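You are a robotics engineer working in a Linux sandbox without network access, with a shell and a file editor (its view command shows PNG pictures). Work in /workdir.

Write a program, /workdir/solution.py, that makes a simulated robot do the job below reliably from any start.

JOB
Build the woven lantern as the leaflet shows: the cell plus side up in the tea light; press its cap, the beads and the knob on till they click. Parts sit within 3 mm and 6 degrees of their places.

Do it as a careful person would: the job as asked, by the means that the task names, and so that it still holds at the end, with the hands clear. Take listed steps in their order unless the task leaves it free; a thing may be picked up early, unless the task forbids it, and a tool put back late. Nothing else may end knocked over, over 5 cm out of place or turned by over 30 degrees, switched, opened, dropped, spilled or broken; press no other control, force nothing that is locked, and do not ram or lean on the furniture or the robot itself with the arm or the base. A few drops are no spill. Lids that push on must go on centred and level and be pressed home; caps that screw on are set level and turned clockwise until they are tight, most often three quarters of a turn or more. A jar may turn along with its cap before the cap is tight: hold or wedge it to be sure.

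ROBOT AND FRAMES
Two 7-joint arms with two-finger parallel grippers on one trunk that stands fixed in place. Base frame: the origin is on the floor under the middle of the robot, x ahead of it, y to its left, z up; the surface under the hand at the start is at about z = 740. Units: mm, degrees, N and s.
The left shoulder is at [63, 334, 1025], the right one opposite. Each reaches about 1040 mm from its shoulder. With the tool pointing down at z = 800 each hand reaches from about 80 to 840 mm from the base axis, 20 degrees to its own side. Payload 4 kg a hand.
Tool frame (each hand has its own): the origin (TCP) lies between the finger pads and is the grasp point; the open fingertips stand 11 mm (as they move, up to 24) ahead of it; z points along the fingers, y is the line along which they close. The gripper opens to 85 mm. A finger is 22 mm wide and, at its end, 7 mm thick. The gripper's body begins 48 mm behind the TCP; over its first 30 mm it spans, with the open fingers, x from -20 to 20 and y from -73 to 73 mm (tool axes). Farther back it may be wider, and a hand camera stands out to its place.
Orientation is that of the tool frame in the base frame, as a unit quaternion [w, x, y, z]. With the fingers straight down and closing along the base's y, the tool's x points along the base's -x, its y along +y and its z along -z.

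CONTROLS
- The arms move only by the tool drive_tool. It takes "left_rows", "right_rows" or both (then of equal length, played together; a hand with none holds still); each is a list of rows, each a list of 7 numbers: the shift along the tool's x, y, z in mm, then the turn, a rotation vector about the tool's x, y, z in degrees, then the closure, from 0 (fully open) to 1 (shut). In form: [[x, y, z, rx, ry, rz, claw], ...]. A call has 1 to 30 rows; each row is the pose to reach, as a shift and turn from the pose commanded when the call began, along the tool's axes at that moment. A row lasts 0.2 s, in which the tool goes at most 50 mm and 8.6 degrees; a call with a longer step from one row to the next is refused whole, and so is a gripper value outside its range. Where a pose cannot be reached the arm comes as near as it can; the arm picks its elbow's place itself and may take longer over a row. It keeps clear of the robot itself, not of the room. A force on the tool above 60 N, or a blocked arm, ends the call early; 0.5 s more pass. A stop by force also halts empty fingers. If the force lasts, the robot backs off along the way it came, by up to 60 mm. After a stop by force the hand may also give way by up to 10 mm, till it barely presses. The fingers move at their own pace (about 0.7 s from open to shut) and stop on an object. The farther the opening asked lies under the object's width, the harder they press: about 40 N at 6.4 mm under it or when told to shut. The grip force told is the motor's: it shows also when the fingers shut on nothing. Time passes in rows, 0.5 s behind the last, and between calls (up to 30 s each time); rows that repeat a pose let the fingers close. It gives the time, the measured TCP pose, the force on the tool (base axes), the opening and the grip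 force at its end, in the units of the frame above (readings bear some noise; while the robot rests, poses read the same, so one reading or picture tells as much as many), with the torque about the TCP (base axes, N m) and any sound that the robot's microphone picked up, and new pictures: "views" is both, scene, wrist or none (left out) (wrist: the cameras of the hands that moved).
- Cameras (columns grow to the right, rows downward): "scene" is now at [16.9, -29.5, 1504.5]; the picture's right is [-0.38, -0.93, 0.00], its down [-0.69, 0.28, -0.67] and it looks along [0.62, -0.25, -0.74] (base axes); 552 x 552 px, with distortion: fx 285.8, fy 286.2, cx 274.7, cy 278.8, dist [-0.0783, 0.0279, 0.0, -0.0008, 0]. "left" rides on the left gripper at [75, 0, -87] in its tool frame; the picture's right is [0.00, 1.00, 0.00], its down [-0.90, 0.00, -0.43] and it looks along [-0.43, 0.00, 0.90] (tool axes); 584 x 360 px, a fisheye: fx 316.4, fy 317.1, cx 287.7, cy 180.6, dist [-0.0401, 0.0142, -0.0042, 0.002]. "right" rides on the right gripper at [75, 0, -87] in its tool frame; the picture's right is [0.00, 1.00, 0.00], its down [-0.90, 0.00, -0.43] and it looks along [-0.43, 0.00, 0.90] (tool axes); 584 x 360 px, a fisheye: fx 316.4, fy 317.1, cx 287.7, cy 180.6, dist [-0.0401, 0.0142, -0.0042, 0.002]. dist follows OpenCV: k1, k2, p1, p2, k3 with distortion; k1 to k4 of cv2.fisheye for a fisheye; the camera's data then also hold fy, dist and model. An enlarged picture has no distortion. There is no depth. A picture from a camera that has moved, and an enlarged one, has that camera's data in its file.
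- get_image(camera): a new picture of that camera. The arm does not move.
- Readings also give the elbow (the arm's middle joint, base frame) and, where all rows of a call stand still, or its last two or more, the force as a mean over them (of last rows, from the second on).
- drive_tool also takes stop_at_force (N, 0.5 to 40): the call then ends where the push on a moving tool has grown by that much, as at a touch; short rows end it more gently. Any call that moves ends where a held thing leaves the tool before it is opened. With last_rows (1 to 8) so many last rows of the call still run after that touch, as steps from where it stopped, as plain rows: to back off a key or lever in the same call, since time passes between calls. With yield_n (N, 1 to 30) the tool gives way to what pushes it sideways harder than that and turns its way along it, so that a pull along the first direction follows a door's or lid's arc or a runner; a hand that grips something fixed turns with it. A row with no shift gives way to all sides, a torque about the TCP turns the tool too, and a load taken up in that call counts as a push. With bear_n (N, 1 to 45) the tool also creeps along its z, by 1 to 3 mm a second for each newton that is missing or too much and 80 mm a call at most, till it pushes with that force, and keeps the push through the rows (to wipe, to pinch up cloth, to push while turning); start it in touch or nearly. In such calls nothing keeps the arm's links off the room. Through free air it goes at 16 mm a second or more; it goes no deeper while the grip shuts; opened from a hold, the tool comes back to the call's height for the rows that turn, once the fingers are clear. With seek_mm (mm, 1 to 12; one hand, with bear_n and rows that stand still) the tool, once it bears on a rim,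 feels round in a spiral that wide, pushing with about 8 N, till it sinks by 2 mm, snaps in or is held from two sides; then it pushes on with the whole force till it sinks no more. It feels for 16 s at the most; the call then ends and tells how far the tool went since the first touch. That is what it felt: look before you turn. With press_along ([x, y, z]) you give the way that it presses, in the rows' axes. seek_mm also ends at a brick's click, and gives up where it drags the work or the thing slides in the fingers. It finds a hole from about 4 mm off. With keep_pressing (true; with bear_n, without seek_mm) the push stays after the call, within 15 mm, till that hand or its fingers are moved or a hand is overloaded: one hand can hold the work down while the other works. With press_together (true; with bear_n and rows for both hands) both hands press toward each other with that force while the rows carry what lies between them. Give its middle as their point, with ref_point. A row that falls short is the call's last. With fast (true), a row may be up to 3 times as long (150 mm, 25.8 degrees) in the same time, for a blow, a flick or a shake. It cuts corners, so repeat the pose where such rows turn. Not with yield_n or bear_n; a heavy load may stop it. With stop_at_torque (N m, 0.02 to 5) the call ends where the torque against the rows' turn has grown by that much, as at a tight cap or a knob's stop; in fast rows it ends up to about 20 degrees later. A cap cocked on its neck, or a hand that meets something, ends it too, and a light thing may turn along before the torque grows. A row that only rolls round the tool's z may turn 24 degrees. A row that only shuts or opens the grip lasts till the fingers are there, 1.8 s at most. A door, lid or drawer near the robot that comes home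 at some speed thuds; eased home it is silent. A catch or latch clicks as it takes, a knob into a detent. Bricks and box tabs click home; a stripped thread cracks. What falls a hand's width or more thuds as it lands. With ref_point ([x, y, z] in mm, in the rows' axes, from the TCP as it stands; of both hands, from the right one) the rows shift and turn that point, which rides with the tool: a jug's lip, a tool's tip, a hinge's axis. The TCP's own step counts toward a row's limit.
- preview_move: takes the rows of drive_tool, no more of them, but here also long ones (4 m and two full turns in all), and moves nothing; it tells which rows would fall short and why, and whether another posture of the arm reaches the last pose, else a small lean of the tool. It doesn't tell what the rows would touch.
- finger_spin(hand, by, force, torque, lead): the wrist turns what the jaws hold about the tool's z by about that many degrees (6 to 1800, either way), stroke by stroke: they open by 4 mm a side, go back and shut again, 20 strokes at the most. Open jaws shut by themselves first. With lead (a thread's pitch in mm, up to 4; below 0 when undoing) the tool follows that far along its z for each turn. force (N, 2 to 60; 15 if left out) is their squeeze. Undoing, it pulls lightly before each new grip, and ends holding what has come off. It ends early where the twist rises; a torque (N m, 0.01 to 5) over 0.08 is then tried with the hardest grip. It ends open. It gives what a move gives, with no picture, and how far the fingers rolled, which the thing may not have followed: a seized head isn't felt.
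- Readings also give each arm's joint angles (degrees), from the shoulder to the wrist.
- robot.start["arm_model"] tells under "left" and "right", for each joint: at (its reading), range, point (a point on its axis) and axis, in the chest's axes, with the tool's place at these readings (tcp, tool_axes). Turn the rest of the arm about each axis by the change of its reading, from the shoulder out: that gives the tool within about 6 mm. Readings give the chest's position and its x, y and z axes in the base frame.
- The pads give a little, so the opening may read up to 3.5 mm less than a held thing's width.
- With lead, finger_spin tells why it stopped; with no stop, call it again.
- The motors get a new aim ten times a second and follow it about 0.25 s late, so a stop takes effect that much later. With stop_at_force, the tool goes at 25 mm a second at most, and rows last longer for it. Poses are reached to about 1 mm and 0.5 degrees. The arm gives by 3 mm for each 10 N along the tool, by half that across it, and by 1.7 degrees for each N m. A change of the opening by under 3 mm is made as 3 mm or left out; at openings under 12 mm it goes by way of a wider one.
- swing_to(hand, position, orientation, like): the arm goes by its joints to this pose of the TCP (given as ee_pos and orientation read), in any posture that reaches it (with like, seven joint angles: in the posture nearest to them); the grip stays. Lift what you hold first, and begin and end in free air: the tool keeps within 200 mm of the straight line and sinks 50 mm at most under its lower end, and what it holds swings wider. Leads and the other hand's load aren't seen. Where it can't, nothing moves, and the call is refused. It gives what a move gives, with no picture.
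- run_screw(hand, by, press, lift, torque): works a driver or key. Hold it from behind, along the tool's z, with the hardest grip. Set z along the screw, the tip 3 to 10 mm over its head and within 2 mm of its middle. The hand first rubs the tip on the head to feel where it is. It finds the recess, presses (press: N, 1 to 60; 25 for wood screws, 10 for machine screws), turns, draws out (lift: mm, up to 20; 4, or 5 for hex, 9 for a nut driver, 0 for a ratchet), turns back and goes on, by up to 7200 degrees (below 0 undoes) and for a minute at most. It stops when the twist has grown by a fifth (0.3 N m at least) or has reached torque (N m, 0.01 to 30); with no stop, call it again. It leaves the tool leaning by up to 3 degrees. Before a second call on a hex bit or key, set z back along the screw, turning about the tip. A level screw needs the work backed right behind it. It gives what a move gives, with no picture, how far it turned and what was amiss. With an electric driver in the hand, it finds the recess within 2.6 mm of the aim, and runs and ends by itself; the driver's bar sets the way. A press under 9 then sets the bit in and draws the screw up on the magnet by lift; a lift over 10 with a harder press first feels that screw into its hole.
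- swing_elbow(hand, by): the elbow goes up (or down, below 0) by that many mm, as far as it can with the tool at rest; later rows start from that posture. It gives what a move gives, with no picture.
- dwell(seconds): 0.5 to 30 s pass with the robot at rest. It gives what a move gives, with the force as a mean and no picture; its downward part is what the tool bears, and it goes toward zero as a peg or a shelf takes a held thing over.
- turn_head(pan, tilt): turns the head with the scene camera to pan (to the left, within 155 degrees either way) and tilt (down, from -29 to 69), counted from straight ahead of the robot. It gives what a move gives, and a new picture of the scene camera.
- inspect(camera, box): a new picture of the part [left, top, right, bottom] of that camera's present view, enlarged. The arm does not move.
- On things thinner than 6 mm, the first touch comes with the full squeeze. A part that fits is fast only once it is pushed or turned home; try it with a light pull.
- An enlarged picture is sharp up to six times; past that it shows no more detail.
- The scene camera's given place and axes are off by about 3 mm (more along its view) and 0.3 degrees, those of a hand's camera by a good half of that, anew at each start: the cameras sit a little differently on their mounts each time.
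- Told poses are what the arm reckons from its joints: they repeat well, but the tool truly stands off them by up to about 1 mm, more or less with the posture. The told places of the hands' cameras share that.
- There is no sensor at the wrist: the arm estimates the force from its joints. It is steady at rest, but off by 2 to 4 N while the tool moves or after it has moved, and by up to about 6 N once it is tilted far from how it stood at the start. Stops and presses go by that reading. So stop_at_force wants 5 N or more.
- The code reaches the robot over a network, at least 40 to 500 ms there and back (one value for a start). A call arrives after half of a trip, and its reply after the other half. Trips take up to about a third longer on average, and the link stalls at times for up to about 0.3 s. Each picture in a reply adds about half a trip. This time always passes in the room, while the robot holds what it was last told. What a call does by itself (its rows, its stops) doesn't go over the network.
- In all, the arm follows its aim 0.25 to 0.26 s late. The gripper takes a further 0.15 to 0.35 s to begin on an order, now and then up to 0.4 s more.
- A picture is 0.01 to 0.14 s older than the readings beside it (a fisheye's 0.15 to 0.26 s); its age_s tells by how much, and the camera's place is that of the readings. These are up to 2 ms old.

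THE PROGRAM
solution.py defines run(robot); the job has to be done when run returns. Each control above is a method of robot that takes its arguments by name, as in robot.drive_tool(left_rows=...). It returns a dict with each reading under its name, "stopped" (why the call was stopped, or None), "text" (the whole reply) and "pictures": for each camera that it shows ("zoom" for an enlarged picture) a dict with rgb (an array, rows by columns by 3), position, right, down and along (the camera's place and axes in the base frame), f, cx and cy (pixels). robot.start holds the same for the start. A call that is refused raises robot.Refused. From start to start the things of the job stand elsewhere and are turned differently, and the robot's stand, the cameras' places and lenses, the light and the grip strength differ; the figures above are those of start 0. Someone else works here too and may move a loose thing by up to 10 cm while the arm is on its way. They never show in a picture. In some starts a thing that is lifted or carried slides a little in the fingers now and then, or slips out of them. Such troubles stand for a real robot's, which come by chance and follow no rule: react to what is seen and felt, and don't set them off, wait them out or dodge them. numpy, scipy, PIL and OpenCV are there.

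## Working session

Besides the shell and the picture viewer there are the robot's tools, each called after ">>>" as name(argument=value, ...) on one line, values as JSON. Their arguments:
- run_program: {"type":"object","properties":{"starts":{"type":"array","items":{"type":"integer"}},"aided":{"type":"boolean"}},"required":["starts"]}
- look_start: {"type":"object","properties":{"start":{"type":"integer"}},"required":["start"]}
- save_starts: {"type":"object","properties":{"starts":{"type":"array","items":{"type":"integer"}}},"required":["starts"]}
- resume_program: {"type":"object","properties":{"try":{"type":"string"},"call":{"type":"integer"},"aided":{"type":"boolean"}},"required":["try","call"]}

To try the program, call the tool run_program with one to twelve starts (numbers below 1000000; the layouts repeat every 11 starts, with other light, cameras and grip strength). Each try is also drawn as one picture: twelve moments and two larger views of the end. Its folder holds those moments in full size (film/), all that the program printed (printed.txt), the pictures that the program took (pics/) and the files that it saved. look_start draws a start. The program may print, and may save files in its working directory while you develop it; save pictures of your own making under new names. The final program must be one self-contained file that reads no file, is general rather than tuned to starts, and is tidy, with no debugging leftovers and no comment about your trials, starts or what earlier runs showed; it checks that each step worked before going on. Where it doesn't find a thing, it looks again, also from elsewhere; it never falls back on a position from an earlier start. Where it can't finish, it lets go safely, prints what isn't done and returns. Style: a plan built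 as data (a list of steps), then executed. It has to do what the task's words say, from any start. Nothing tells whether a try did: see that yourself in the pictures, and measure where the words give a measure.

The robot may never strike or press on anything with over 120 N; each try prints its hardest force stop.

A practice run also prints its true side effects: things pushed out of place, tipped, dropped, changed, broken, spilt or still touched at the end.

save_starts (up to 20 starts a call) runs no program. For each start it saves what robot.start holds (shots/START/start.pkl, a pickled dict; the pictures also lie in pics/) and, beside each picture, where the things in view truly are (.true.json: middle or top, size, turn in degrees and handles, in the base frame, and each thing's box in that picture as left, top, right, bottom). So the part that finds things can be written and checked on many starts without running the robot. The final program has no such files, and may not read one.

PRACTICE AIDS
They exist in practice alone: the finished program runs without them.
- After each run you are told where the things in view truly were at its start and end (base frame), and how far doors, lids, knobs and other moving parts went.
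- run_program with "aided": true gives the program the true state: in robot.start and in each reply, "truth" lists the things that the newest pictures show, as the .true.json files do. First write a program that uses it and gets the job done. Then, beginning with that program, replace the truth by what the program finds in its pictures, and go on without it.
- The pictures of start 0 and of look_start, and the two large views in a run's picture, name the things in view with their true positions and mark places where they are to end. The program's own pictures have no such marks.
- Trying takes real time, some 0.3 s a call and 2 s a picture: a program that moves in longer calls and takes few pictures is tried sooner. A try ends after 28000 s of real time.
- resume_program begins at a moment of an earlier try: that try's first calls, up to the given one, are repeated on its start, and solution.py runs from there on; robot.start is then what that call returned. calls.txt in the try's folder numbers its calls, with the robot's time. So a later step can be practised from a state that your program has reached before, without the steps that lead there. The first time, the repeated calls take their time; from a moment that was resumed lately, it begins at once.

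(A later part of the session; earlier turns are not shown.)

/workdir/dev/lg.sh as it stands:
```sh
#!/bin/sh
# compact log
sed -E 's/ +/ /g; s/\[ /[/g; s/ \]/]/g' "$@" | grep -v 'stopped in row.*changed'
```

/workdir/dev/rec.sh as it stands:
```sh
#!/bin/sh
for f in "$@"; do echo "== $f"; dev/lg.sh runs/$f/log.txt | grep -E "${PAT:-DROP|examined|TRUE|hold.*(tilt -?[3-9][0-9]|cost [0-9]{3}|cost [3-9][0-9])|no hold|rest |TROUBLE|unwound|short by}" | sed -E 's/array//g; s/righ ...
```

```bash
cd /workdir; ls; wc -l src/*; dev/rec.sh 031_start8 | head -80
```

```text
__pycache__
dev
pics
runs
shots
solution.py
src
start0
   89 src/10_geometry.py
  134 src/20_shapes.py
  107 src/25_parts.py
  174 src/30_vision.py
  237 src/40_hand.py
  165 src/50_survey.py
  129 src/60_kinds.py
  153 src/62_strays.py
  264 src/65_bench.py
  483 src/70_builder.py
 1935 total
== 031_start8
 64 145 TROUBLE the cell has slipped out of the fingers
 95 214 examined [501.9 -247.2 741.1] lean 2 q 0.63
 95 214 TRUE [([501.0, -247.0, 743.0], 180)] FOUND [(([502., -247., 742.]), 180)] cpu 29
 95 214 hold [501.89 -247.24 744.76 -0.24 180. 0.] yaw 300 tilt -50 roll 0 cost 189.5 w 24 [-0. -0. -11.]
 106 270 rest [670.71 -305.01 756.32 -17.82 -100.81 -110.13] yaw 280 tilt 48 cost 102.5 lean 82
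 143 359 examined [506.6 -252.3 737.7] lean 126 q 0.12
 152 394 examined [665.5 -304.5 752.4] lean 90 q 0.65
 161 428 examined [626.3 -467.2 777.5] lean 4 q 0.65
 170 461 examined [665.3 -304.4 751.6] lean 91 q 0.74
 179 494 examined [716.2 -294.8 755.2] lean 150 q 0.07
 189 528 examined [623.8 -458.3 793.5] lean 98 q 0.36
 198 560 examined [748.1 -304.7 759.1] lean 96 q 0.38
 198 560 TRUE [([665.0, -305.0, 752.0], 90)] FOUND [] cpu 116
 249 678 examined [665.4 -304.5 752.4] lean 90 q 0.73
 259 715 examined [625.9 -467.2 777.5] lean 6 q 0.67
 269 750 examined [666.2 -306.9 746.1] lean 90 q 0.54
 279 784 examined [627.6 -459.9 795.] lean 66 q 0.33
 288 818 examined [746.1 -310.9 761.] lean 110 q 0.28
 298 855 examined [415.8 -66.7 742.] lean 120 q 0.01
 298 855 TRUE [([665.0, -305.0, 752.0], 90)] FOUND [] cpu 104
 327 943 examined [550.4 56.6 739.6] lean 116 q 0.31
 336 978 examined [898.4 -375.5 869.7] lean 82 q 0.70
 336 978 TRUE [([665.0, -305.0, 752.0], 90)] FOUND [(([898., -376., 870.]), 98)] cpu 47
 344 1016 TROUBLE the fingers have missed the cell
 374 1081 examined [665.5 -304.6 751.8] lean 90 q 0.74
 383 1114 examined [899.7 -376.8 868.1] lean 73 q 0.70
 383 1114 TRUE [([665.0, -305.0, 752.0], 90)] FOUND [(([900., -377., 868.]), 107)] cpu 39
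 392 1154 TROUBLE the fingers have missed the cell
 396 1167 unwound [0.8 11.7 1.9 80.6 -0.1 87.7 1.1]
 424 1228 examined [665.5 -304.5 752.6] lean 90 q 0.70
 433 1262 examined [898.8 -375.8 868.5] lean 81 q 0.72
 433 1262 TRUE [([665.0, -305.0, 752.0], 90)] FOUND [(([899., -376., 868.]), 99)] cpu 41
 441 1299 TROUBLE the fingers have missed the cell
 471 1365 examined [665.4 -304.5 752.3] lean 90 q 0.67
 480 1398 examined [900. -377. 867.9] lean 73 q 0.69
 480 1398 TRUE [([665.0, -305.0, 752.0], 90)] FOUND [(([900., -377., 868.]), 107)] cpu 39
 488 1438 TROUBLE the fingers have missed the cell
 518 1504 examined [665.4 -304.6 751.6] lean 91 q 0.73
 527 1537 examined [895.3 -373.9 872.5] lean 95 q 0.68
 527 1537 TRUE [([665.0, -305.0, 752.0], 90)] FOUND [(([895., -374., 873.]), 95)] cpu 41
```

```bash
cd /workdir; cat src/70_builder.py
```

```text
# ---------------------------------------------------------------- building

def calibrate(views, base):
    """The camera's mount and the base's pose that best explain several views of the base."""
    matched = []
    for view in views:
        T, quality = fit(BASE, base, (3, 3, 2, 0.3, 0.3, 1.5), [view])
        note('  calib view', p6(T), round(quality, 2))  #DEV
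        if quality < 0.45:
            raise Trouble("the base is not clearly seen")
        points, tangents = visible_edges(BASE, T, view)
        matched.append((view, points, view.match(apply(T, points), tangents @ T[:3, :3].T, 3)))

    def residuals(x):
        for view in views:
            view.camera = moved(view.told, x[:6])
        T = moved(base, [*x[6:9], 0, 0, x[9]])
        return np.concatenate([x / (2, 2, 2, 0.2, 0.2, 0.2, 5, 5, 0.1, 3)]
                              + [0.3 * misfit(view, apply(T, points), match) for view, points, match in matched])

    x = least_squares(residuals, np.zeros(10)).x
    note('  calibrated', x.round(2))  #DEV
    return moved(np.eye(4), x[:6]), moved(base, [*x[6:9], 0, 0, x[9]])


# Where a part is aimed, in units of its play, if it doesn't go in at once.
NUDGES = ((0, 0), (0, 0), (0, 1), (0, -1), (1.4, 0), (-1.4, 0), (0, 2), (0, -2), (1, 1), (-1, -1), (-1, 1), (1, -1))


class Builder:
    """The right hand builds; the left hand's camera watches from the side."""

    def __init__(self, robot):
        self.hand, self.watcher = Hand(robot, "right"), Hand(robot, "left")
        self.bench = None
        self.held = self.lost = self.origin = None
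        self.slipped = self.regrip = False
        self.watching = None

    # ---- getting about

    @property
    def load(self):
        """The held part, in the base frame."""
        return self.held.moved_to(self.hand.pose @ self.held.pose)

    def gripper(self):
        return [self.hand.thing]

    def feel(self, *waypoints, **options):
        """Move; False if a touch ended the move."""
        arrived = self.hand.move(*waypoints, **options)
        alarm = "left the tool" in str(self.hand.stopped)
        if self.held and (alarm or not self.hand.grips(self.held.kind.width)):
            note('  left the tool at', p6(self.load.pose), self.hand.width, self.hand.squeeze)  #DEV
            self.hand.grip(self.hand.opening)
            if not self.hand.grips(self.held.kind.width):
                self.lost, self.held, self.slipped = self.load, None, True
                raise Trouble(f"the {self.lost.kind.name} has slipped out of the fingers")
        return self.feel(*self.hand.remaining, **options) if alarm else arrived

    def go(self, *waypoints, **options):
        if not self.feel(*waypoints, **options):
            raise Trouble(f"the arm stopped on its way ({self.hand.stopped})")

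    def aloft(self, T):
        """T, raised until the gripper and its load pass over everything on the table."""
        parts = [*self.bench.built.values(), *self.bench.stock] if self.bench else []
        top = max([part.corners[:, 2].max() for part in parts], default=TABLE + 145)
        corners = np.vstack([gripper_shape(self.hand.opening).corners, *([self.held.corners] if self.held else [])])
        T = self.hand.within_reach(shift(z=max(0, top + 22 - apply(T, corners)[:, 2].min())) @ T)
        for bound, away in zip(self.bench.bounds if self.bench else (), (shift(y=3), shift(x=-3))):
            while clearance(apply(T, corners), [bound]).min() < 12:
                T = away @ T
        return T

    def travel(self, goal):
        """Up, across with the wrist turning the way that its joint allows, and down to the goal."""
        hand = self.hand
        if hand.joints[5] < 5 or abs(hand.joints[4]) > 135 or hand.stopped == "out of reach":
            self.unwind()
        start, end = self.aloft(hand.aim), self.aloft(goal)
        count = max(4, int(abs(heading(end) - heading(start)) / 24))
        self.go(start, *(self.aloft(under_way(start, end, k / count)) for k in range(1, count)), end)
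        hand.raise_elbow()
        self.go(goal, step=25)

    def unwind(self):
        """Get the arm back into its usual posture, high above the table."""
        hand = self.hand
        home = tool(hand.shoulder + (400, 0, 90))
        hand.move(shift(z=max(0, home[2, 3] - hand.aim[2, 3])) @ hand.aim)
        hand.move(at(hand.aim, home[:3, 3]))
        hand.swing_to(home, like=hand.posture(home).tolist())
        note('  unwound', hand.joints)  #DEV

    def watch(self, wanted):
        """Bring the left hand's camera to bear on the lantern, or take it out of the way."""
        watcher = self.watcher
        if wanted and not self.watching:
            middle = apply(self.bench.base, (0, 0, 100))
            yaw = np.degrees(np.arctan2(*(middle - watcher.shoulder)[1::-1])) - 3
            watcher.move(looking_at(middle, 620, yaw, -42))
        elif not wanted and self.watching is not False:
            parked = tool(watcher.shoulder + (300, -120, 60), 0)
            if not watcher.move(shift(z=max(0, parked[2, 3] - 80 - watcher.pose[2, 3])) @ watcher.aim, parked):
                watcher.swing_to(parked)
        self.watching = wanted

    # ---- looking

    def look_around(self, aside=0):
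        """Survey the table from above, from places that lie up to so far beside the usual ones."""
        hand, views = self.hand, []
        self.watch(False)
        offset = np.array([*15 + RANDOM.uniform(-aside, aside, 2), 0])
        spots = [(x, y) for k, y in enumerate((190, -70, -320)) for x in (320, 490, 680)[::1 if k % 2 == 0 else -1]]
        self.go(self.aloft(hand.aim))
        hand.opening = WIDEST
        for x, y in spots:
            place = (hand.shoulder[0] + x, hand.shoulder[1] + y, TABLE + 290) + offset
            goal = hand.within_reach(tool(place, 180, min(20, (x - 320) / 10)))
            self.go(goal) if views else self.travel(goal)
            views.append(hand.picture())
        survey = Survey(views, unhidden_pixels(hand), hand.shoulder)
        if self.bench:
            self.bench.survey, self.bench.passed_over = survey, []
        return survey

    def prepare(self):
        """Find the base, learn from it how the hand's camera sits on its mount, and take stock of the table."""
        hand, survey = self.hand, self.look_around()
        found = survey.find("base", 0.75)
        if not found:
            raise Trouble("the base is not to be seen")
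        base = pose(found[0][1][:3, 3] + (0, 0, BASE_TOP), (0, 0, wrap(yaw_of(found[0][1]), 90)))
        hand.opening = 0
        self.travel(tool(apply(base, (-42, 0, fingertips(0) + 8))))
        if self.feel(shift(z=-16) @ hand.aim, step=1.5, stop_at_force=6):
            raise Trouble("the base is not to be felt")
        base[2, 3] = hand.pose[2, 3] - fingertips(0)
        self.go(shift(z=30) @ hand.aim, step=10)
        hand.opening, views = WIDEST, []
        for yaw, tilt, distance in ((180, 0, 210), (270, 0, 270), (90, 0, 270), (180, 25, 280)):
            self.travel(looking_at(base[:3, 3], distance, yaw, tilt))
            views.append(hand.enlarged(apply(base, BASE.corners)))
        hand.mount, base = calibrate(views, base)
        for view in survey.views:
            view.camera = view.told @ hand.mount
        self.bench = Bench(Survey(survey.views, survey.unhidden, hand.shoulder), base)

    def both_views(self, points):
        self.watch(True)
        return [self.hand.enlarged(points), self.watcher.enlarged(points)]

    def examine(self, guess, others, least):
        """The part that lies about there, whichever way up, as seen from three sides; or None."""
        views, self.hand.opening = [], WIDEST
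        for yaw in sorted((75, 180, 285), reverse=bool(heading(self.hand.aim) > 180)):
            self.travel(self.aloft(looking_at(guess.middle, 300, yaw)))
            views.append(self.hand.enlarged(guess.corners, 45))
        T, quality = how_it_lies(guess.kind, guess.pose, views, others)
        note('  examined', guess.moved_to(T).middle.round(1), 'lean %.0f q %.2f' % (lean_of(T), quality)); show('examine', views, [(guess.kind.shape, T)], others); checkpoint((guess, views, others, self.bench.table), 'ex%d' % _S['calls'])  #DEV
        part, table = guess.moved_to(T), self.bench.table
        return at_rest(part, views, table) if quality > least and is_credible(part, views, others, table) else None

    def search_for(self, lost, afresh=False):
        """Find the missing parts like this one and take them into the stock; unless afresh, only in new places."""
        bench, found = self.bench, []
        self.look_around(aside=25 * afresh)
        bench.stock = [part for part in bench.stock if part.kind is not lost.kind or part.kind.name not in LOOKS]
        known, missing = bench.obstacles() + bench.loose_things(but=lost.kind), bench.unaccounted_for(lost)
        changed = [1 if afresh else changes(view, earlier)
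                   for view, earlier in zip(bench.survey.views, bench.first_survey.views)]
        guesses = likely_poses(Evidence(bench.survey, lost, known, bench.table, changed), lost.kind.shape)[:6]
        guesses = sorted(guesses + [(0.55, self.origin)] * bool(self.lost), key=lambda guess: -guess[0])
        note('  guesses', missing, [(round(float(q), 2), *lost.moved_to(T).middle.round().tolist()) for q, T in guesses])  #DEV
        for score, T in guesses:
            if len(found) < missing and score > (0.5 if found else 0.1):
                part = self.examine(lost.moved_to(T), known, (0.56 if lost.kind.period else 0.68) - score / 4)
                if part and all(norm(part.middle - other.middle) > 10 for other in found):
                    found.append(part)
        bench.stock += found
        checkpoint(self, 'lost%d' % _S['calls'])  #DEV
        return found

    # ---- taking a part

    def fetch(self, step):
        """Get a part for this step into the fingers, looking again if none is where it was last seen."""
        bench = self.bench
        for looked in range(4):
            if looked == 1:
                self.look_around(aside=15)
            elif looked:
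                bench.stock = [part for part in bench.stock if not part.serves(step)]
                self.search_for(Part(step.kind, np.eye(4), step.colour), afresh=looked > 2)
            for part in bench.candidates(step, self.hand.shoulder)[:4]:
                bench.passed_over.append((part.kind, part.middle[:2]))
                if self.take(step, part):
                    return
        raise Missing(f"no {step.kind.name} was found that can be picked up")

    def look_closely(self, part, above):
        """The part as the hand's camera sees it from above its hold, or None if it isn't there."""
        hand, kind, views = self.hand, part.kind, []
        racked = kind.name not in LOOKS
        stations = [above]
        if racked:
            stations.insert(0, pose(45 * unit((hand.shoulder - above[:3, 3]) * (1, 1, 0)) + 30 * UP) @ above)
        for station in map(hand.within_reach, stations):
            self.go(station, step=25) if views else self.travel(station)
            views.append(hand.enlarged(part.corners))
        others = self.bench.obstacles(but=part)
        spread = (2.5, 2.5, 0.5, 0.5 * racked, 0.3 * racked, 1.5 if kind.period else 0)
        T, quality = max((fit(*part.thing, spread, views, others) for _ in range(2)), key=lambda found: found[1])
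        note('  look', p6(T), round(quality, 2)); show('look ' + kind.name, views, [(kind.shape, T)], others)  #DEV
        part = part.moved_to(pose(apply(T, 8 * UP) - 8 * UP, (0, 0, yaw_of(T))))
        return part if quality > 0.42 and (kind is not CELL or face_of(part, views) == "plus") else None

    def take(self, step, seen):
        """Pick the part up, after a close look if it stands. False if it isn't there or can't be had."""
        hand, bench = self.hand, self.bench
        self.regrip = not (seen.stands or seen.kind.period)

        def later(held):
            direct = np.inf if self.regrip else choose_seat(hand, bench, step, held)[0]
            return min(direct, rest_cost(held))

        part, hold = choose_hold(hand, bench, seen, later)
        if part is None:
            note('  no hold', p6(seen.pose))  #DEV
            return False
        if self.watching and not (seen.stands and norm(hold[:2, 3] - self.watcher.pose[:2, 3]) > 230):
            self.watch(False)
        hand.opening = part.kind.width + PLAY
        rise = part.corners[:, 2].max() - apply(hold, gripper_shape(hand.opening).corners)[:, 2].min()
        if seen.stands:
            part = self.look_closely(seen, shift(z=rise + 18) @ hold)
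            if part is None:
                return False
            hold = part.pose @ inv(seen.pose) @ hold
            self.go(hand.within_reach(shift(z=rise + 5) @ hold), step=10)
        else:
            before = pose(30 * way_out(hold)) @ hold
            self.travel(hand.within_reach(shift(z=max(rise - 10, 20)) @ before))
            self.feel(before, step=5, stop_at_force=9)
        self.grasp(seen, part, hold)
        return True

    def grasp(self, seen, part, hold):
        """Go down to the hold, shut the fingers and lift."""
        hand, kind, out = self.hand, part.kind, way_out(hold)
        if not hand.stopped and self.feel(hold, step=4, stop_at_force=8):
            hand.settle(hold, within=0.6)
        if not (hand.stopped or part.stands) and np.ptp(part.corners[:, 2]) < 7:
            self.feel(shift(z=-6) @ hold, step=1, stop_at_force=6)
        if hand.stopped:
            growth = (fingertips(kind.width) - fingertips(hand.opening)) * -hold[2, 2]
            self.go(shift(z=growth + 0.4) @ hand.pose)
        if norm(hand.pose[:3, 3] - hold[:3, 3]) < 5:
            hand.grip_gently(kind.width) if kind is SHADE else hand.grip(0)
        note('  gripped', hand.width, hand.squeeze, hand.force, p6(inv(hold) @ hand.pose)[:3])  #DEV
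        self.bench.forget(seen)
        self.origin = part.pose
        if not (hand.grips(kind.width) and -4.5 < hand.width - kind.width < 2 + 2 * kind.is_ball):
            self.lost = seen
            hand.grip(kind.width + PLAY)
            self.go(pose(25 * out) @ hand.aim, step=5)
            raise Trouble(f"the fingers have missed the {kind.name}")
        held = part.moved_to(inv(hand.pose) @ part.pose)
        self.held = held.moved_to(shift(y=-gripped_point(held)[1]) @ held.pose)
        free = pose(kind.lift * out) @ hand.aim
        if not self.feel(free, *([] if part.stands else [self.aloft(free)]), step=5, stop_at_force=9 if part.stands else 14):
            if "force" in str(hand.stopped):
                self.lost = self.let_go()
                raise Trouble(f"the {kind.name} is stuck")
        hand.clicks = 0

    def set_down(self):
        """Put the held part down on a free place of the table."""
        rest = choose_rest(self.hand, self.bench, self.held)
        if rest is None:
            raise Trouble(f"there is no room to put the {self.held.kind.name} down")
        self.watch(False)
        self.travel(shift(z=30) @ rest)
        self.feel(shift(z=-2) @ rest, step=2, stop_at_force=7)
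        self.lost = self.let_go()

    # ---- fitting a part

    def see_lantern(self, views, others):
        """Follow any shift of the lantern, and bring the side camera into agreement with the hand's."""
        bench = self.bench
        marks = bench.landmarks()
        others = others + [thing for thing in bench.lantern() if thing[0] not in dict(marks)]
        middle = bench.base @ shift(z=POST_HEIGHT * (len(bench.built) > 5))
        change, quality = fit(Assembly(marks), np.eye(4), (0.8, 0.8, 0, 0, 0, 0.4), views[:1], others, middle)
        if quality > 0.42:
            bench.shift_lantern(change)
        error, agreed = fit(Assembly(bench.landmarks()), np.eye(4), (2, 2, 2, 0.15, 0.15, 0.15), views[1:], others, middle)
        note('  lantern', p6(inv(middle) @ change @ middle)[[0, 1, 5]], round(quality, 2), p6(inv(middle) @ error @ middle), round(agreed, 2))  #DEV
        if agreed > 0.42:
            views[1].camera = inv(error) @ views[1].camera
            self.watcher.mount = inv(views[1].told) @ views[1].camera
        show('lantern', views, bench.landmarks(), others)  #DEV

    def line_up(self, step):
        """Measure how the part sits in the fingers, and how the parts stand that are to take it."""
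        hand, bench, kind = self.hand, self.bench, step.kind
        ground = bench.built["frame"].corners if "frame" in bench.built else apply(bench.base, BASE.corners)
        views = self.both_views(np.vstack([self.load.corners, ground]))
        self.see_lantern(views, self.gripper() + [self.load.thing])
        for name in set(step.on) - {"frame"}:
            taker = bench.built[name]
            spread = (0.5, 0.5, 0, 0, 0, 0) if taker.kind is TEA_LIGHT else (0.1, 0.1, 0, 0.3, 0.3, 0.3)
            T, quality = fit(*taker.thing, spread, views, self.gripper() + [self.load.thing] + bench.lantern([name]))
            if quality > 0.5:
                taker.pose = T
        others = self.gripper() + bench.lantern()
        pads = at(hand.pose, apply(hand.pose, gripped_point(self.held)))
        firm = 0 if kind.is_ball else 0.8 if kind is FRAME else 0.4
        T, quality = max((fit(*self.load.thing, (slide, 0.3, slide, firm, slide * (firm > 0), firm), views, others, pads)
                          for slide in (1.5, 5)), key=lambda found: found[1])
        note('  held change', p6(inv(pads) @ T @ inv(self.load.pose) @ pads), round(quality, 2), 'w', hand.width); show('held ' + step.name, views, [(kind.shape, T)], others)  #DEV
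        if quality < 0.4:
            raise Trouble(f"the {kind.name} is not seen in the fingers")
        self.held.pose = inv(hand.pose) @ T

    def splay(self, step):
        """By how much a panel's two posts lean apart, as they do if one of its edges has missed its groove."""
        posts = [self.bench.built[name] for name in step.on]
        views = self.both_views(np.vstack([post.corners for post in posts]))
        others = self.gripper() + [self.load.thing] + self.bench.lantern(step.on)
        found = [fit(*post.thing, (0.2, 0.2, 0.1, 0.3, 2, 0.5), views, others, at(self.load.pose, post.pose[:3, 3]))
                 for post in posts]
        a, b = (apply(T, POST.crown[0]) for T, _ in found)
        note('  splay', round(norm(a - b) - 2 * POST_SPAN, 1), [(p6(inv(post.pose) @ T)[3:], round(q, 2)) for post, (T, q) in zip(posts, found)]); show('splay', views, [(POST.shape, T) for T, _ in found], others)  #DEV
        return norm(a - b) - 2 * POST_SPAN

    def insert(self, step, seat, entry):
        """Lower the part by feel; True if it got down to its seat."""
        kind = step.kind

        def height():
            return self.load.pose[2, 3] - seat[2, 3]

        clear = self.feel(shift(z=-8) @ self.hand.aim, step=1.5, stop_at_force=6)
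        if kind is PANEL and (clear or height() < entry - 2.5):
            self.feel(shift(z=24 - height()) @ self.hand.aim, step=4, stop_at_force=7)
            if self.splay(step) > 6:
                return False
        for force in (7, 10):
            if (clear or height() < entry - 2.5) and height() > kind.drop + 0.4 * (force - 6):
                clear = self.feel(shift(z=kind.drop - height() - 4) @ self.hand.aim, step=2, stop_at_force=force)
        note('  down', p6(inv(seat) @ self.load.pose), self.hand.force)  #DEV
        return height() < kind.drop + kind.guided

    def put(self, step, seat):
        """Carry the held part to its seat, work it in and let go."""
        hand, kind = self.hand, step.kind
        entry = 2 * kind.entry if step.name == "blue arch" else kind.entry
        hover = {SHADE: 46, POST: 70}.get(kind, entry + 13)

        def over(height):
            return shift(z=height) @ seat @ inv(self.held.pose)

        self.travel(over(hover))
        for nudge in NUDGES:
            self.line_up(step)
            seat = nearest_alike(kind, self.bench.seat(step), seat)
            start = pose(seat[:3, :2] @ np.multiply(nudge, kind.play)) @ over(entry + 2)
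            self.go(over(hover), start, step=6)
            hand.settle(start, apply(self.held.pose, kind.feet), (*np.multiply(0.55, kind.play), 0.9), seat[:3, :3])
            if self.insert(step, seat, entry):
                return self.let_go()
            self.go(over(hover), step=6)
        raise Trouble(f"the {kind.name} doesn't go into its seat")

    def let_go(self):
        hand, part = self.hand, self.load
        if hand.force[2] > 5:
            hand.move(shift(z=hand.force[2] / 3) @ hand.aim)
        self.held = None
        hand.grip(part.kind.width + RELEASE)
        rise = part.corners[:, 2].max() - apply(hand.pose, gripper_shape(hand.opening).corners)[:, 2].min()
        self.go(hand.within_reach(pose((rise + 15) * way_out(hand.aim)) @ hand.aim), step=10)
        return part

    def press(self, part):
        """Press on the part with the fingertips; if it is one that clicks, harder and harder until it does."""
        hand = self.hand
        hand.opening = 16 if part.kind in (CAP, TEA_LIGHT) else 0
        crown = max(apply(part.pose, part.kind.crown), key=lambda point: point[2])
        on_top = tool(crown + (1 + fingertips(hand.opening)) * UP, heading(hand.aim))
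        self.go(shift(z=36) @ on_top, step=10)
        self.go(shift(z=6) @ on_top, step=6)
        self.feel(shift(z=-6) @ on_top, step=1.5, stop_at_force=6)
        proud = hand.pose[2, 3] - on_top[2, 3]
        note('  touched', round(proud, 2))  #DEV
        if not part.kind.clicks:
            self.feel(shift(z=-3 - part.kind.guided - part.kind.push / 3) @ hand.aim, step=2, stop_at_force=part.kind.push)
        for force in (12, 18, 24, 30, 37, 45, 45):
            if part.kind.clicks and not hand.clicks and abs(proud) < 2.5:
                hand.drive([hand.aim] * 6, bear_n=force)
                note('  pressed', force, round(hand.pose[2, 3] - on_top[2, 3], 2))  #DEV
        self.go(shift(z=3) @ hand.pose, shift(z=36) @ on_top, step=5)

    def look_at_seat(self, step, left_at):
        """The part as it sits in its seat or where it was let go above it, or None if it isn't seen there."""
        kind, seat = step.kind, self.bench.seat(step)
        views = self.both_views(np.vstack([apply(T, kind.shape.corners) for T in (seat, left_at)]))
        others = self.gripper() + self.bench.lantern()
        lean, turn, high = 0 if kind.is_ball else 0.6, 1 if kind.period else 0, max(left_at[2, 3] - seat[2, 3], 4)
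        T, quality = fit(kind.shape, seat, (0.6, 0.6, 1.2, lean, lean, turn), views, others)
        U, loosely = fit(kind.shape, shift(z=high / 2) @ seat, (1, 1, high / 3, 4 * lean, 4 * lean, turn), views, others)
        if loosely > quality + 0.1:
            T, quality = U, loosely
        note('  seated', p6(inv(seat) @ T), round(quality, 2)); show('seated ' + step.name, views, [(kind.shape, T)], others)  #DEV
        part = Part(kind, T, step.colour)
        return part if quality > 0.45 and (kind is not CELL or face_of(part, views[:1]) == "plus") else None

    def make_fast(self, step, left_at):
        """Press the part home if need be, and see that it sits as it should."""
        kind, hand, seat = step.kind, self.hand, self.bench.seat(step)
        self.lost = Part(kind, left_at, step.colour)
        if kind is CELL or (kind.clicks and not hand.clicks):
            self.press(Part(kind, seat))
        for _ in range(4):
            part = self.look_at_seat(step, left_at)
            if part is None:
                raise Trouble(f"the {kind.name} is not seen in its seat")
            high = (apply(part.pose, kind.feet) - apply(seat, kind.feet))[:, 2].max()
            if high < (2.2 if kind.drop else 1.5) and lean_of(part.pose) < 4 and (hand.clicks or not kind.clicks):
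                self.bench.built[step.name], self.lost = part, None
                return
            if kind.crown:
                self.press(part)
        raise Trouble(f"the {kind.name} doesn't sit right")

    def attempt(self, step):
        bench = self.bench
        if self.lost:
            found = self.search_for(Part(step.kind, self.lost.pose, step.colour))
            slipped, self.lost, self.slipped = self.slipped, None, False
            for part in found:
                if slipped and part.stands and norm((part.pose - bench.seat(step))[:2, 3]) < 3:
                    bench.forget(part)
                    self.travel(tool((*part.middle[:2], max(part.corners[:, 2].max() + 60, bench.base[2, 3] + 90))))
                    return self.make_fast(step, part.pose)
        if not self.held:
            self.fetch(step)
        seat = None if self.regrip else choose_seat(self.hand, bench, step, self.held)[1]
        if seat is None:
            return self.set_down()
        self.regrip = step.kind.name in LOOKS
        self.make_fast(step, self.put(step, seat).pose)

    def carry_out(self, step):
        note('STEP', step.name); checkpoint(self, step)  #DEV
        for _ in range(9):
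            try:
                self.attempt(step)
            except Missing:
                raise
            except Trouble as trouble:
                print(f"{step.name}: {trouble}")
                note('TROUBLE', trouble)  #DEV
            if step.name in self.bench.built:
                return
        raise Trouble(f"the {step.name} could not be fitted")


def run(robot):
    builder, steps = resume(robot)  #DEV
    try:
        if not builder.bench:
            builder.prepare()
        for step in steps:
            builder.carry_out(step)
    except Trouble as trouble:
        print("Stopped:", trouble)
```

```bash
cd /workdir; cat src/10_geometry.py src/20_shapes.py src/25_parts.py
```

```text
from dataclasses import dataclass, replace
from functools import cached_property, lru_cache
from itertools import product

import cv2
import numpy as np
from scipy.ndimage import gaussian_filter, map_coordinates
from scipy.optimize import least_squares
from scipy.spatial import ConvexHull
from scipy.spatial.transform import Rotation

RANDOM = np.random.default_rng(0)


class Trouble(Exception):
    """A step did not go as planned."""


class Missing(Trouble):
    """A part is nowhere to be had."""


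# ---------------------------------------------------------------- poses (4 x 4, mm and degrees)

def pose(position=(0, 0, 0), turn=(0, 0, 0)):
    """The pose with this position and this rotation vector."""
    T = np.eye(4)
    T[:3, :3] = Rotation.from_rotvec(np.array(turn, float), degrees=True).as_matrix()
    T[:3, 3] = position
    return T


def shift(x=0.0, y=0.0, z=0.0):
    return pose((x, y, z))


def turned(x=0.0, y=0.0, z=0.0):
    return pose(turn=(x, y, z))


def inv(T):
    return np.linalg.inv(T)


def apply(T, points):
    return np.asarray(points, float) @ T[:3, :3].T + T[:3, 3]


def turn_of(T):
    return Rotation.from_matrix(T[:3, :3]).as_rotvec(degrees=True)


def yaw_of(T):
    return float(np.degrees(np.arctan2(T[1, 0], T[0, 0])))


def lean_of(T):
    return float(np.degrees(np.arccos(np.clip(T[2, 2], -1, 1))))


def at(T, position):
    """T's orientation at another position."""
    T = T.copy()
    T[:3, 3] = position
    return T


def between(A, B, share):
    """The pose that lies this share of the way from A to B."""
    return at(A @ pose(turn=share * turn_of(inv(A) @ B)), A[:3, 3] + share * (B[:3, 3] - A[:3, 3]))


def norm(v):
    return np.linalg.norm(v, axis=-1)


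def unit(v):
    v = np.asarray(v, float)
    return v / np.maximum(norm(v), 1e-9)[..., None]


def ramp(value, none, full):
    return np.clip((value - none) / (full - none), 0, 1)


def wrap(angle, period=360.0):
    return (angle + period / 2) % period - period / 2


# ---------------------------------------------------------------- shapes

class Shape:
    """A thing as the cameras see it: its edges, and convex solids that hide what lies behind them."""

    def __init__(self):
        self.points, self.tangents = np.zeros((0, 3)), np.zeros((0, 3))
        self.corners = np.zeros((0, 3))
        self.hulls, self.solids, self.walls, self.balls = [], [], [], []

    def line(self, corners, step, closed=False):
        corners = np.array(corners, float)
        ends = np.roll(corners, -1, axis=0) if closed else corners[1:]
        for a, b in zip(corners, ends):
            count = max(1, int(round(norm(b - a) / step)))
            share = (np.arange(count)[:, None] + 0.75) / (count + 0.5)
            self.points = np.vstack([self.points, a + share * (b - a)])
            self.tangents = np.vstack([self.tangents, np.tile(unit(b - a), (count, 1))])
        return self

    def rectangle(self, x, y, z, half_x, half_y, step):
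        return self.line([(x + i * half_x, y + j * half_y, z) for i, j in CORNERS], step, closed=True)

    def circle(self, radius, z, count=48):
        rim = ring(count)
        self.points = np.vstack([self.points, radius * rim + (0, 0, z)])
        self.tangents = np.vstack([self.tangents, np.cross(UP, rim)])
        return self

    def solid(self, corners):
        self.corners = np.vstack([self.corners, corners])
        self.hulls.append(corners)
        self.solids.append(np.unique(ConvexHull(corners).equations.round(6), axis=0))
        return self

    def box(self, xs, ys, zs):
        return self.solid([(x, y, z) for x in xs for y in ys for z in zs])

    def outlines(self, radius, low, high, step):
        """The two lines where an upright cylinder turns away from the eye."""
        self.walls.append((radius, np.arange(low + step, high - step / 2, step)))
        return self

    def drum(self, radius, low, high):
        return self.solid(np.vstack([radius * ring(24) + (0, 0, z) for z in (low, high)]))

    def tube(self, inner, outer, low, high):
        for a, b in zip(ring(12), np.roll(ring(12), 1, axis=0)):
            self.solid([r * c + (0, 0, z) for r in (inner, outer) for c in (a, b) for z in (low, high)])
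        return self

    def ball(self, profile):
        """A convex turned piece with this profile of (radius, z); only its outline counts as an edge."""
        self.balls.append(np.array(profile, float))
        return self.solid(np.vstack([radius * ring(12) + (0, 0, z) for radius, z in profile]))

    def edges(self, eye):
        """Points and directions of the edges and outlines, for an eye in the shape's own frame."""
        points, tangents = [self.points], [self.tangents]
        for radius, heights in self.walls:
            if norm(eye[:2]) > 1.2 * radius:
                for side in (-1, 1):
                    angle = np.arctan2(eye[1], eye[0]) + side * np.arccos(radius / norm(eye[:2]))
                    points.append([(radius * np.cos(angle), radius * np.sin(angle), z) for z in heights])
                    tangents.append(np.tile(UP, (len(heights), 1)))
        for profile in self.balls:
            sight, size = eye - (0, 0, profile[:, 1].mean()), profile[:, 0].max()
            a = unit(np.cross(sight, (0.01, 0.02, 1)))
            rim = ring(int(6 * size)) @ np.array([a, unit(np.cross(sight, a)), UP])
            normals = rim + sight * size / norm(sight) ** 2
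            radii, zs = profile[(np.column_stack([norm(normals[:, :2]), normals[:, 2]]) @ profile.T).argmax(axis=1)].T
            points.append(np.column_stack([radii[:, None] * unit(normals[:, :2]), zs]))
            tangents.append(np.cross(unit(sight), rim))
        return np.vstack(points), np.vstack(tangents)

    def hides(self, points, eye, margin):
        """Which points (in the shape's frame) its solids, grown by the margin, hide from the eye."""
        hidden = np.zeros(len(points), bool)
        for planes in self.solids:
            height = points @ planes[:, :3].T + planes[:, 3] - margin
            rate = (eye - points) @ planes[:, :3].T
            rate[np.abs(rate) < 1e-9] = 1e-9
            cut = -height / rate
            enter = np.where(rate < 0, cut, 0).max(axis=1).clip(0)
            leave = np.where(rate > 0, cut, 1).min(axis=1).clip(None, 1)
            hidden |= (enter < leave) & (leave < 1)
        return hidden

    @cached_property
    def middle(self):
        """About where its weight is centred; every shape here is balanced about its z axis."""
        cloud = RANDOM.uniform(self.corners.min(axis=0), self.corners.max(axis=0), (20000, 3))
        return cloud[self.distance(cloud) < 0].mean(axis=0) * UP

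    def distance(self, points):
        """About how far these points (in the shape's frame) lie outside it."""
        return np.min([(points @ planes[:, :3].T + planes[:, 3]).max(axis=1) for planes in self.solids], axis=0)


class Assembly:
    """Several things, given as (shape, pose), that are seen as one shape."""

    def __init__(self, things):
        self.things = things

    def edges(self, eye):
        found = [(T, *shape.edges(apply(inv(T), eye))) for shape, T in self.things]
        return (np.vstack([apply(T, points) for T, points, _ in found]),
                np.vstack([tangents @ T[:3, :3].T for T, _, tangents in found]))

    def hides(self, points, eye, margin):
        return np.any([shape.hides(apply(inv(T), points), apply(inv(T), eye), margin) for shape, T in self.things], axis=0)


def clearance(points, things, most=15.0):
    """How far each point lies outside these things, given as (shape, pose); at most so far."""
    room = np.full(len(points), most)
    for shape, T in things:
        local = apply(inv(T), points)
        near = ((local > shape.corners.min(axis=0) - most) & (local < shape.corners.max(axis=0) + most)).all(axis=1)
        if near.any():
            room[near] = np.minimum(room[near], shape.distance(local[near]))
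    return room


def ring(count):
    angle = np.arange(count) * 2 * np.pi / count
    return np.column_stack([np.cos(angle), np.sin(angle), np.zeros(count)])


UP = np.array([0.0, 0.0, 1.0])
CORNERS = ((1, 1), (-1, 1), (-1, -1), (1, -1))


# ---------------------------------------------------------------- the parts of the kit (mm)

TABLE = 740.0
BASE_TOP = 26.0
POST_SPAN = 46.0
POST_HEIGHT = 102.0
FRAME_THICK = 8.0
ARCH_RADIUS = 51.0
PEDESTAL = 14.0
BEAD_PROFILE = np.array([(7.45, 0), (9.03, 2.9), (9.55, 9.2), (8.15, 13.5), (4.65, 16.8), (0, 17.4)])


def base_shape():
    """Origin: the middle of its top."""
    shape = Shape().rectangle(0, 0, 0, 58, 58, 6).circle(25.4, 7, 36).box((-58, 58), (-58, 58), (-16, 0))
    for i, j in CORNERS:
        shape.rectangle(i * POST_SPAN, j * POST_SPAN, 0, 5.1, 5.1, 1.7)
    return shape.tube(20.5, 25.4, 0, 7)


def jig_shape():
    """Origin: that of the base."""
    return Shape().box((-66, 66), (-66, 66), (-BASE_TOP, -7))


def body_shape():
    shape = Shape().drum(19, 0, 9).circle(19, 0).circle(19, 9).circle(16.5, 14).circle(5, 10.3, 30)
    return shape.tube(13.7, 16.5, 9, 14)


def cell_shape():
    return Shape().drum(12.25, 0, 5).circle(12.25, 0, 24).circle(12.25, 5, 72)


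def cap_shape():
    flame = np.vstack([r * ring(8) + (0, 0, z) for r, z in ((2, 11), (4.5, 18), (3.8, 24), (0.8, 31))])
    return Shape().drum(19.4, 0, 11).outlines(19.4, 0, 11, 2).circle(19.4, 0, 60).circle(19.4, 11, 60).solid(flame)


def shade_shape():
    return Shape().tube(26, 28.3, 0, 70).outlines(28.3, 0, 70, 4).circle(28.3, 0, 60).circle(28.3, 70, 60)


def post_shape():
    """Origin: where the tenon meets the shaft."""
    shape = Shape().drum(3, POST_HEIGHT, POST_HEIGHT + 18).outlines(3, POST_HEIGHT, POST_HEIGHT + 15, 1.5)
    shape.box((-3, 3), (-3, 3), (0, POST_HEIGHT)).box((-4.7, 4.7), (-4.7, 4.7), (-12, 0))
    for i, j in CORNERS:
        shape.box((1.8 * i, 7 * i), (1.8 * j, 7 * j), (0, POST_HEIGHT))
        shape.line([(6.85 * i, 6.85 * j, 1), (6.85 * i, 6.85 * j, POST_HEIGHT - 1)], 4)
        for x, y in ((1.9 * i, 6.9 * j), (6.9 * i, 1.9 * j)):
            shape.line([(x, y, 1), (x, y, POST_HEIGHT - 5)], 7)
        shape.line([(4.7 * i, 4.7 * j, -10.5), (4.7 * i, 4.7 * j, -1)], 1.5)
        shape.line([(2 * i, 6.9 * j, 0), (6.9 * i, 6.9 * j, 0), (6.9 * i, 2 * j, 0)], 1.6)
        shape.rectangle(4.95 * i, 4.95 * j, POST_HEIGHT, 2, 2, 1.3)
    return shape


def panel_shape():
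    """Origin: the middle of its lower edge, which runs along x."""
    half = [(39.2, 0), (42.4, 3.2), (42.4, 96.8), (39.2, 100)]
    outline = half + [(-x, z) for x, z in half[::-1]]
    shape = Shape().solid([(x, y, z) for x, z in outline for y in (-1.2, 1.2)])
    for y in (-1.2, 1.2):
        shape.line([(x, y, z) for x, z in outline], 3, closed=True)
    for x, z in outline:
        shape.line([(x, -0.8, z), (x, 0.8, z)], 0.4)
    return shape


def frame_shape():
    shape = Shape()
    for z in (0, FRAME_THICK):
        shape.rectangle(0, 0, z, 58, 58, 6).rectangle(0, 0, z, 31, 31, 6)
    for i, j in CORNERS:
        shape.rectangle(i * POST_SPAN, j * POST_SPAN, FRAME_THICK, 3.5, 3.5, 2.4)
    for s in (-1, 1):
        shape.box((-58, 58), (31 * s, 58 * s), (0, FRAME_THICK)).box((31 * s, 58 * s), (-58, 58), (0, FRAME_THICK))
        shape.rectangle(44 * s, 0, FRAME_THICK, 5.3, 1.9, 2.6).rectangle(0, 44 * s, FRAME_THICK, 1.9, 5.3, 2.6)
    return shape


def arch_shape():
    """Origin: the middle between its feet, which lie along x."""
    shape = Shape()
    bow = np.array([(np.cos(a), 0, np.sin(a)) for a in np.radians(np.arange(0, 181, 5))])
    for y in (-1.5, 1.5):
        for radius in (ARCH_RADIUS - 14, ARCH_RADIUS):
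            shape.line(radius * bow[:18] + (0, y, 0), 4).line(radius * bow[19:] + (0, y, 0), 4)
        for x in (-44, 44):
            shape.line([(x - 5, y, 0), (x - 5, y, -5), (x - 3.5, y, -7), (x + 3.5, y, -7), (x + 5, y, -5),
                        (x + 5, y, 0)], 2.5)
    shape.box((-49, -39), (-1.5, 1.5), (-7, 0)).box((39, 49), (-1.5, 1.5), (-7, 0))
    for k in range(0, 36, 3):
        shape.solid([r * c + (0, y, 0) for r in (ARCH_RADIUS - 13.6, ARCH_RADIUS) for y in (-1.5, 1.5)
                     for c in bow[max(k - 1, 0):k + 4]])
    return shape


def bead_shape(scale):
    """Origin: the middle of its flat side, which has the hole."""
    return Shape().ball(scale * BEAD_PROFILE).circle(3.2, 0, 24)


BASE, JIG = base_shape(), jig_shape()
POST_RACK = Shape().box((-46, 46), (-46, 46), (0, 18))
CARD_RACK = Shape().box((-61, 61), (-131, 131), (0, 21))
```

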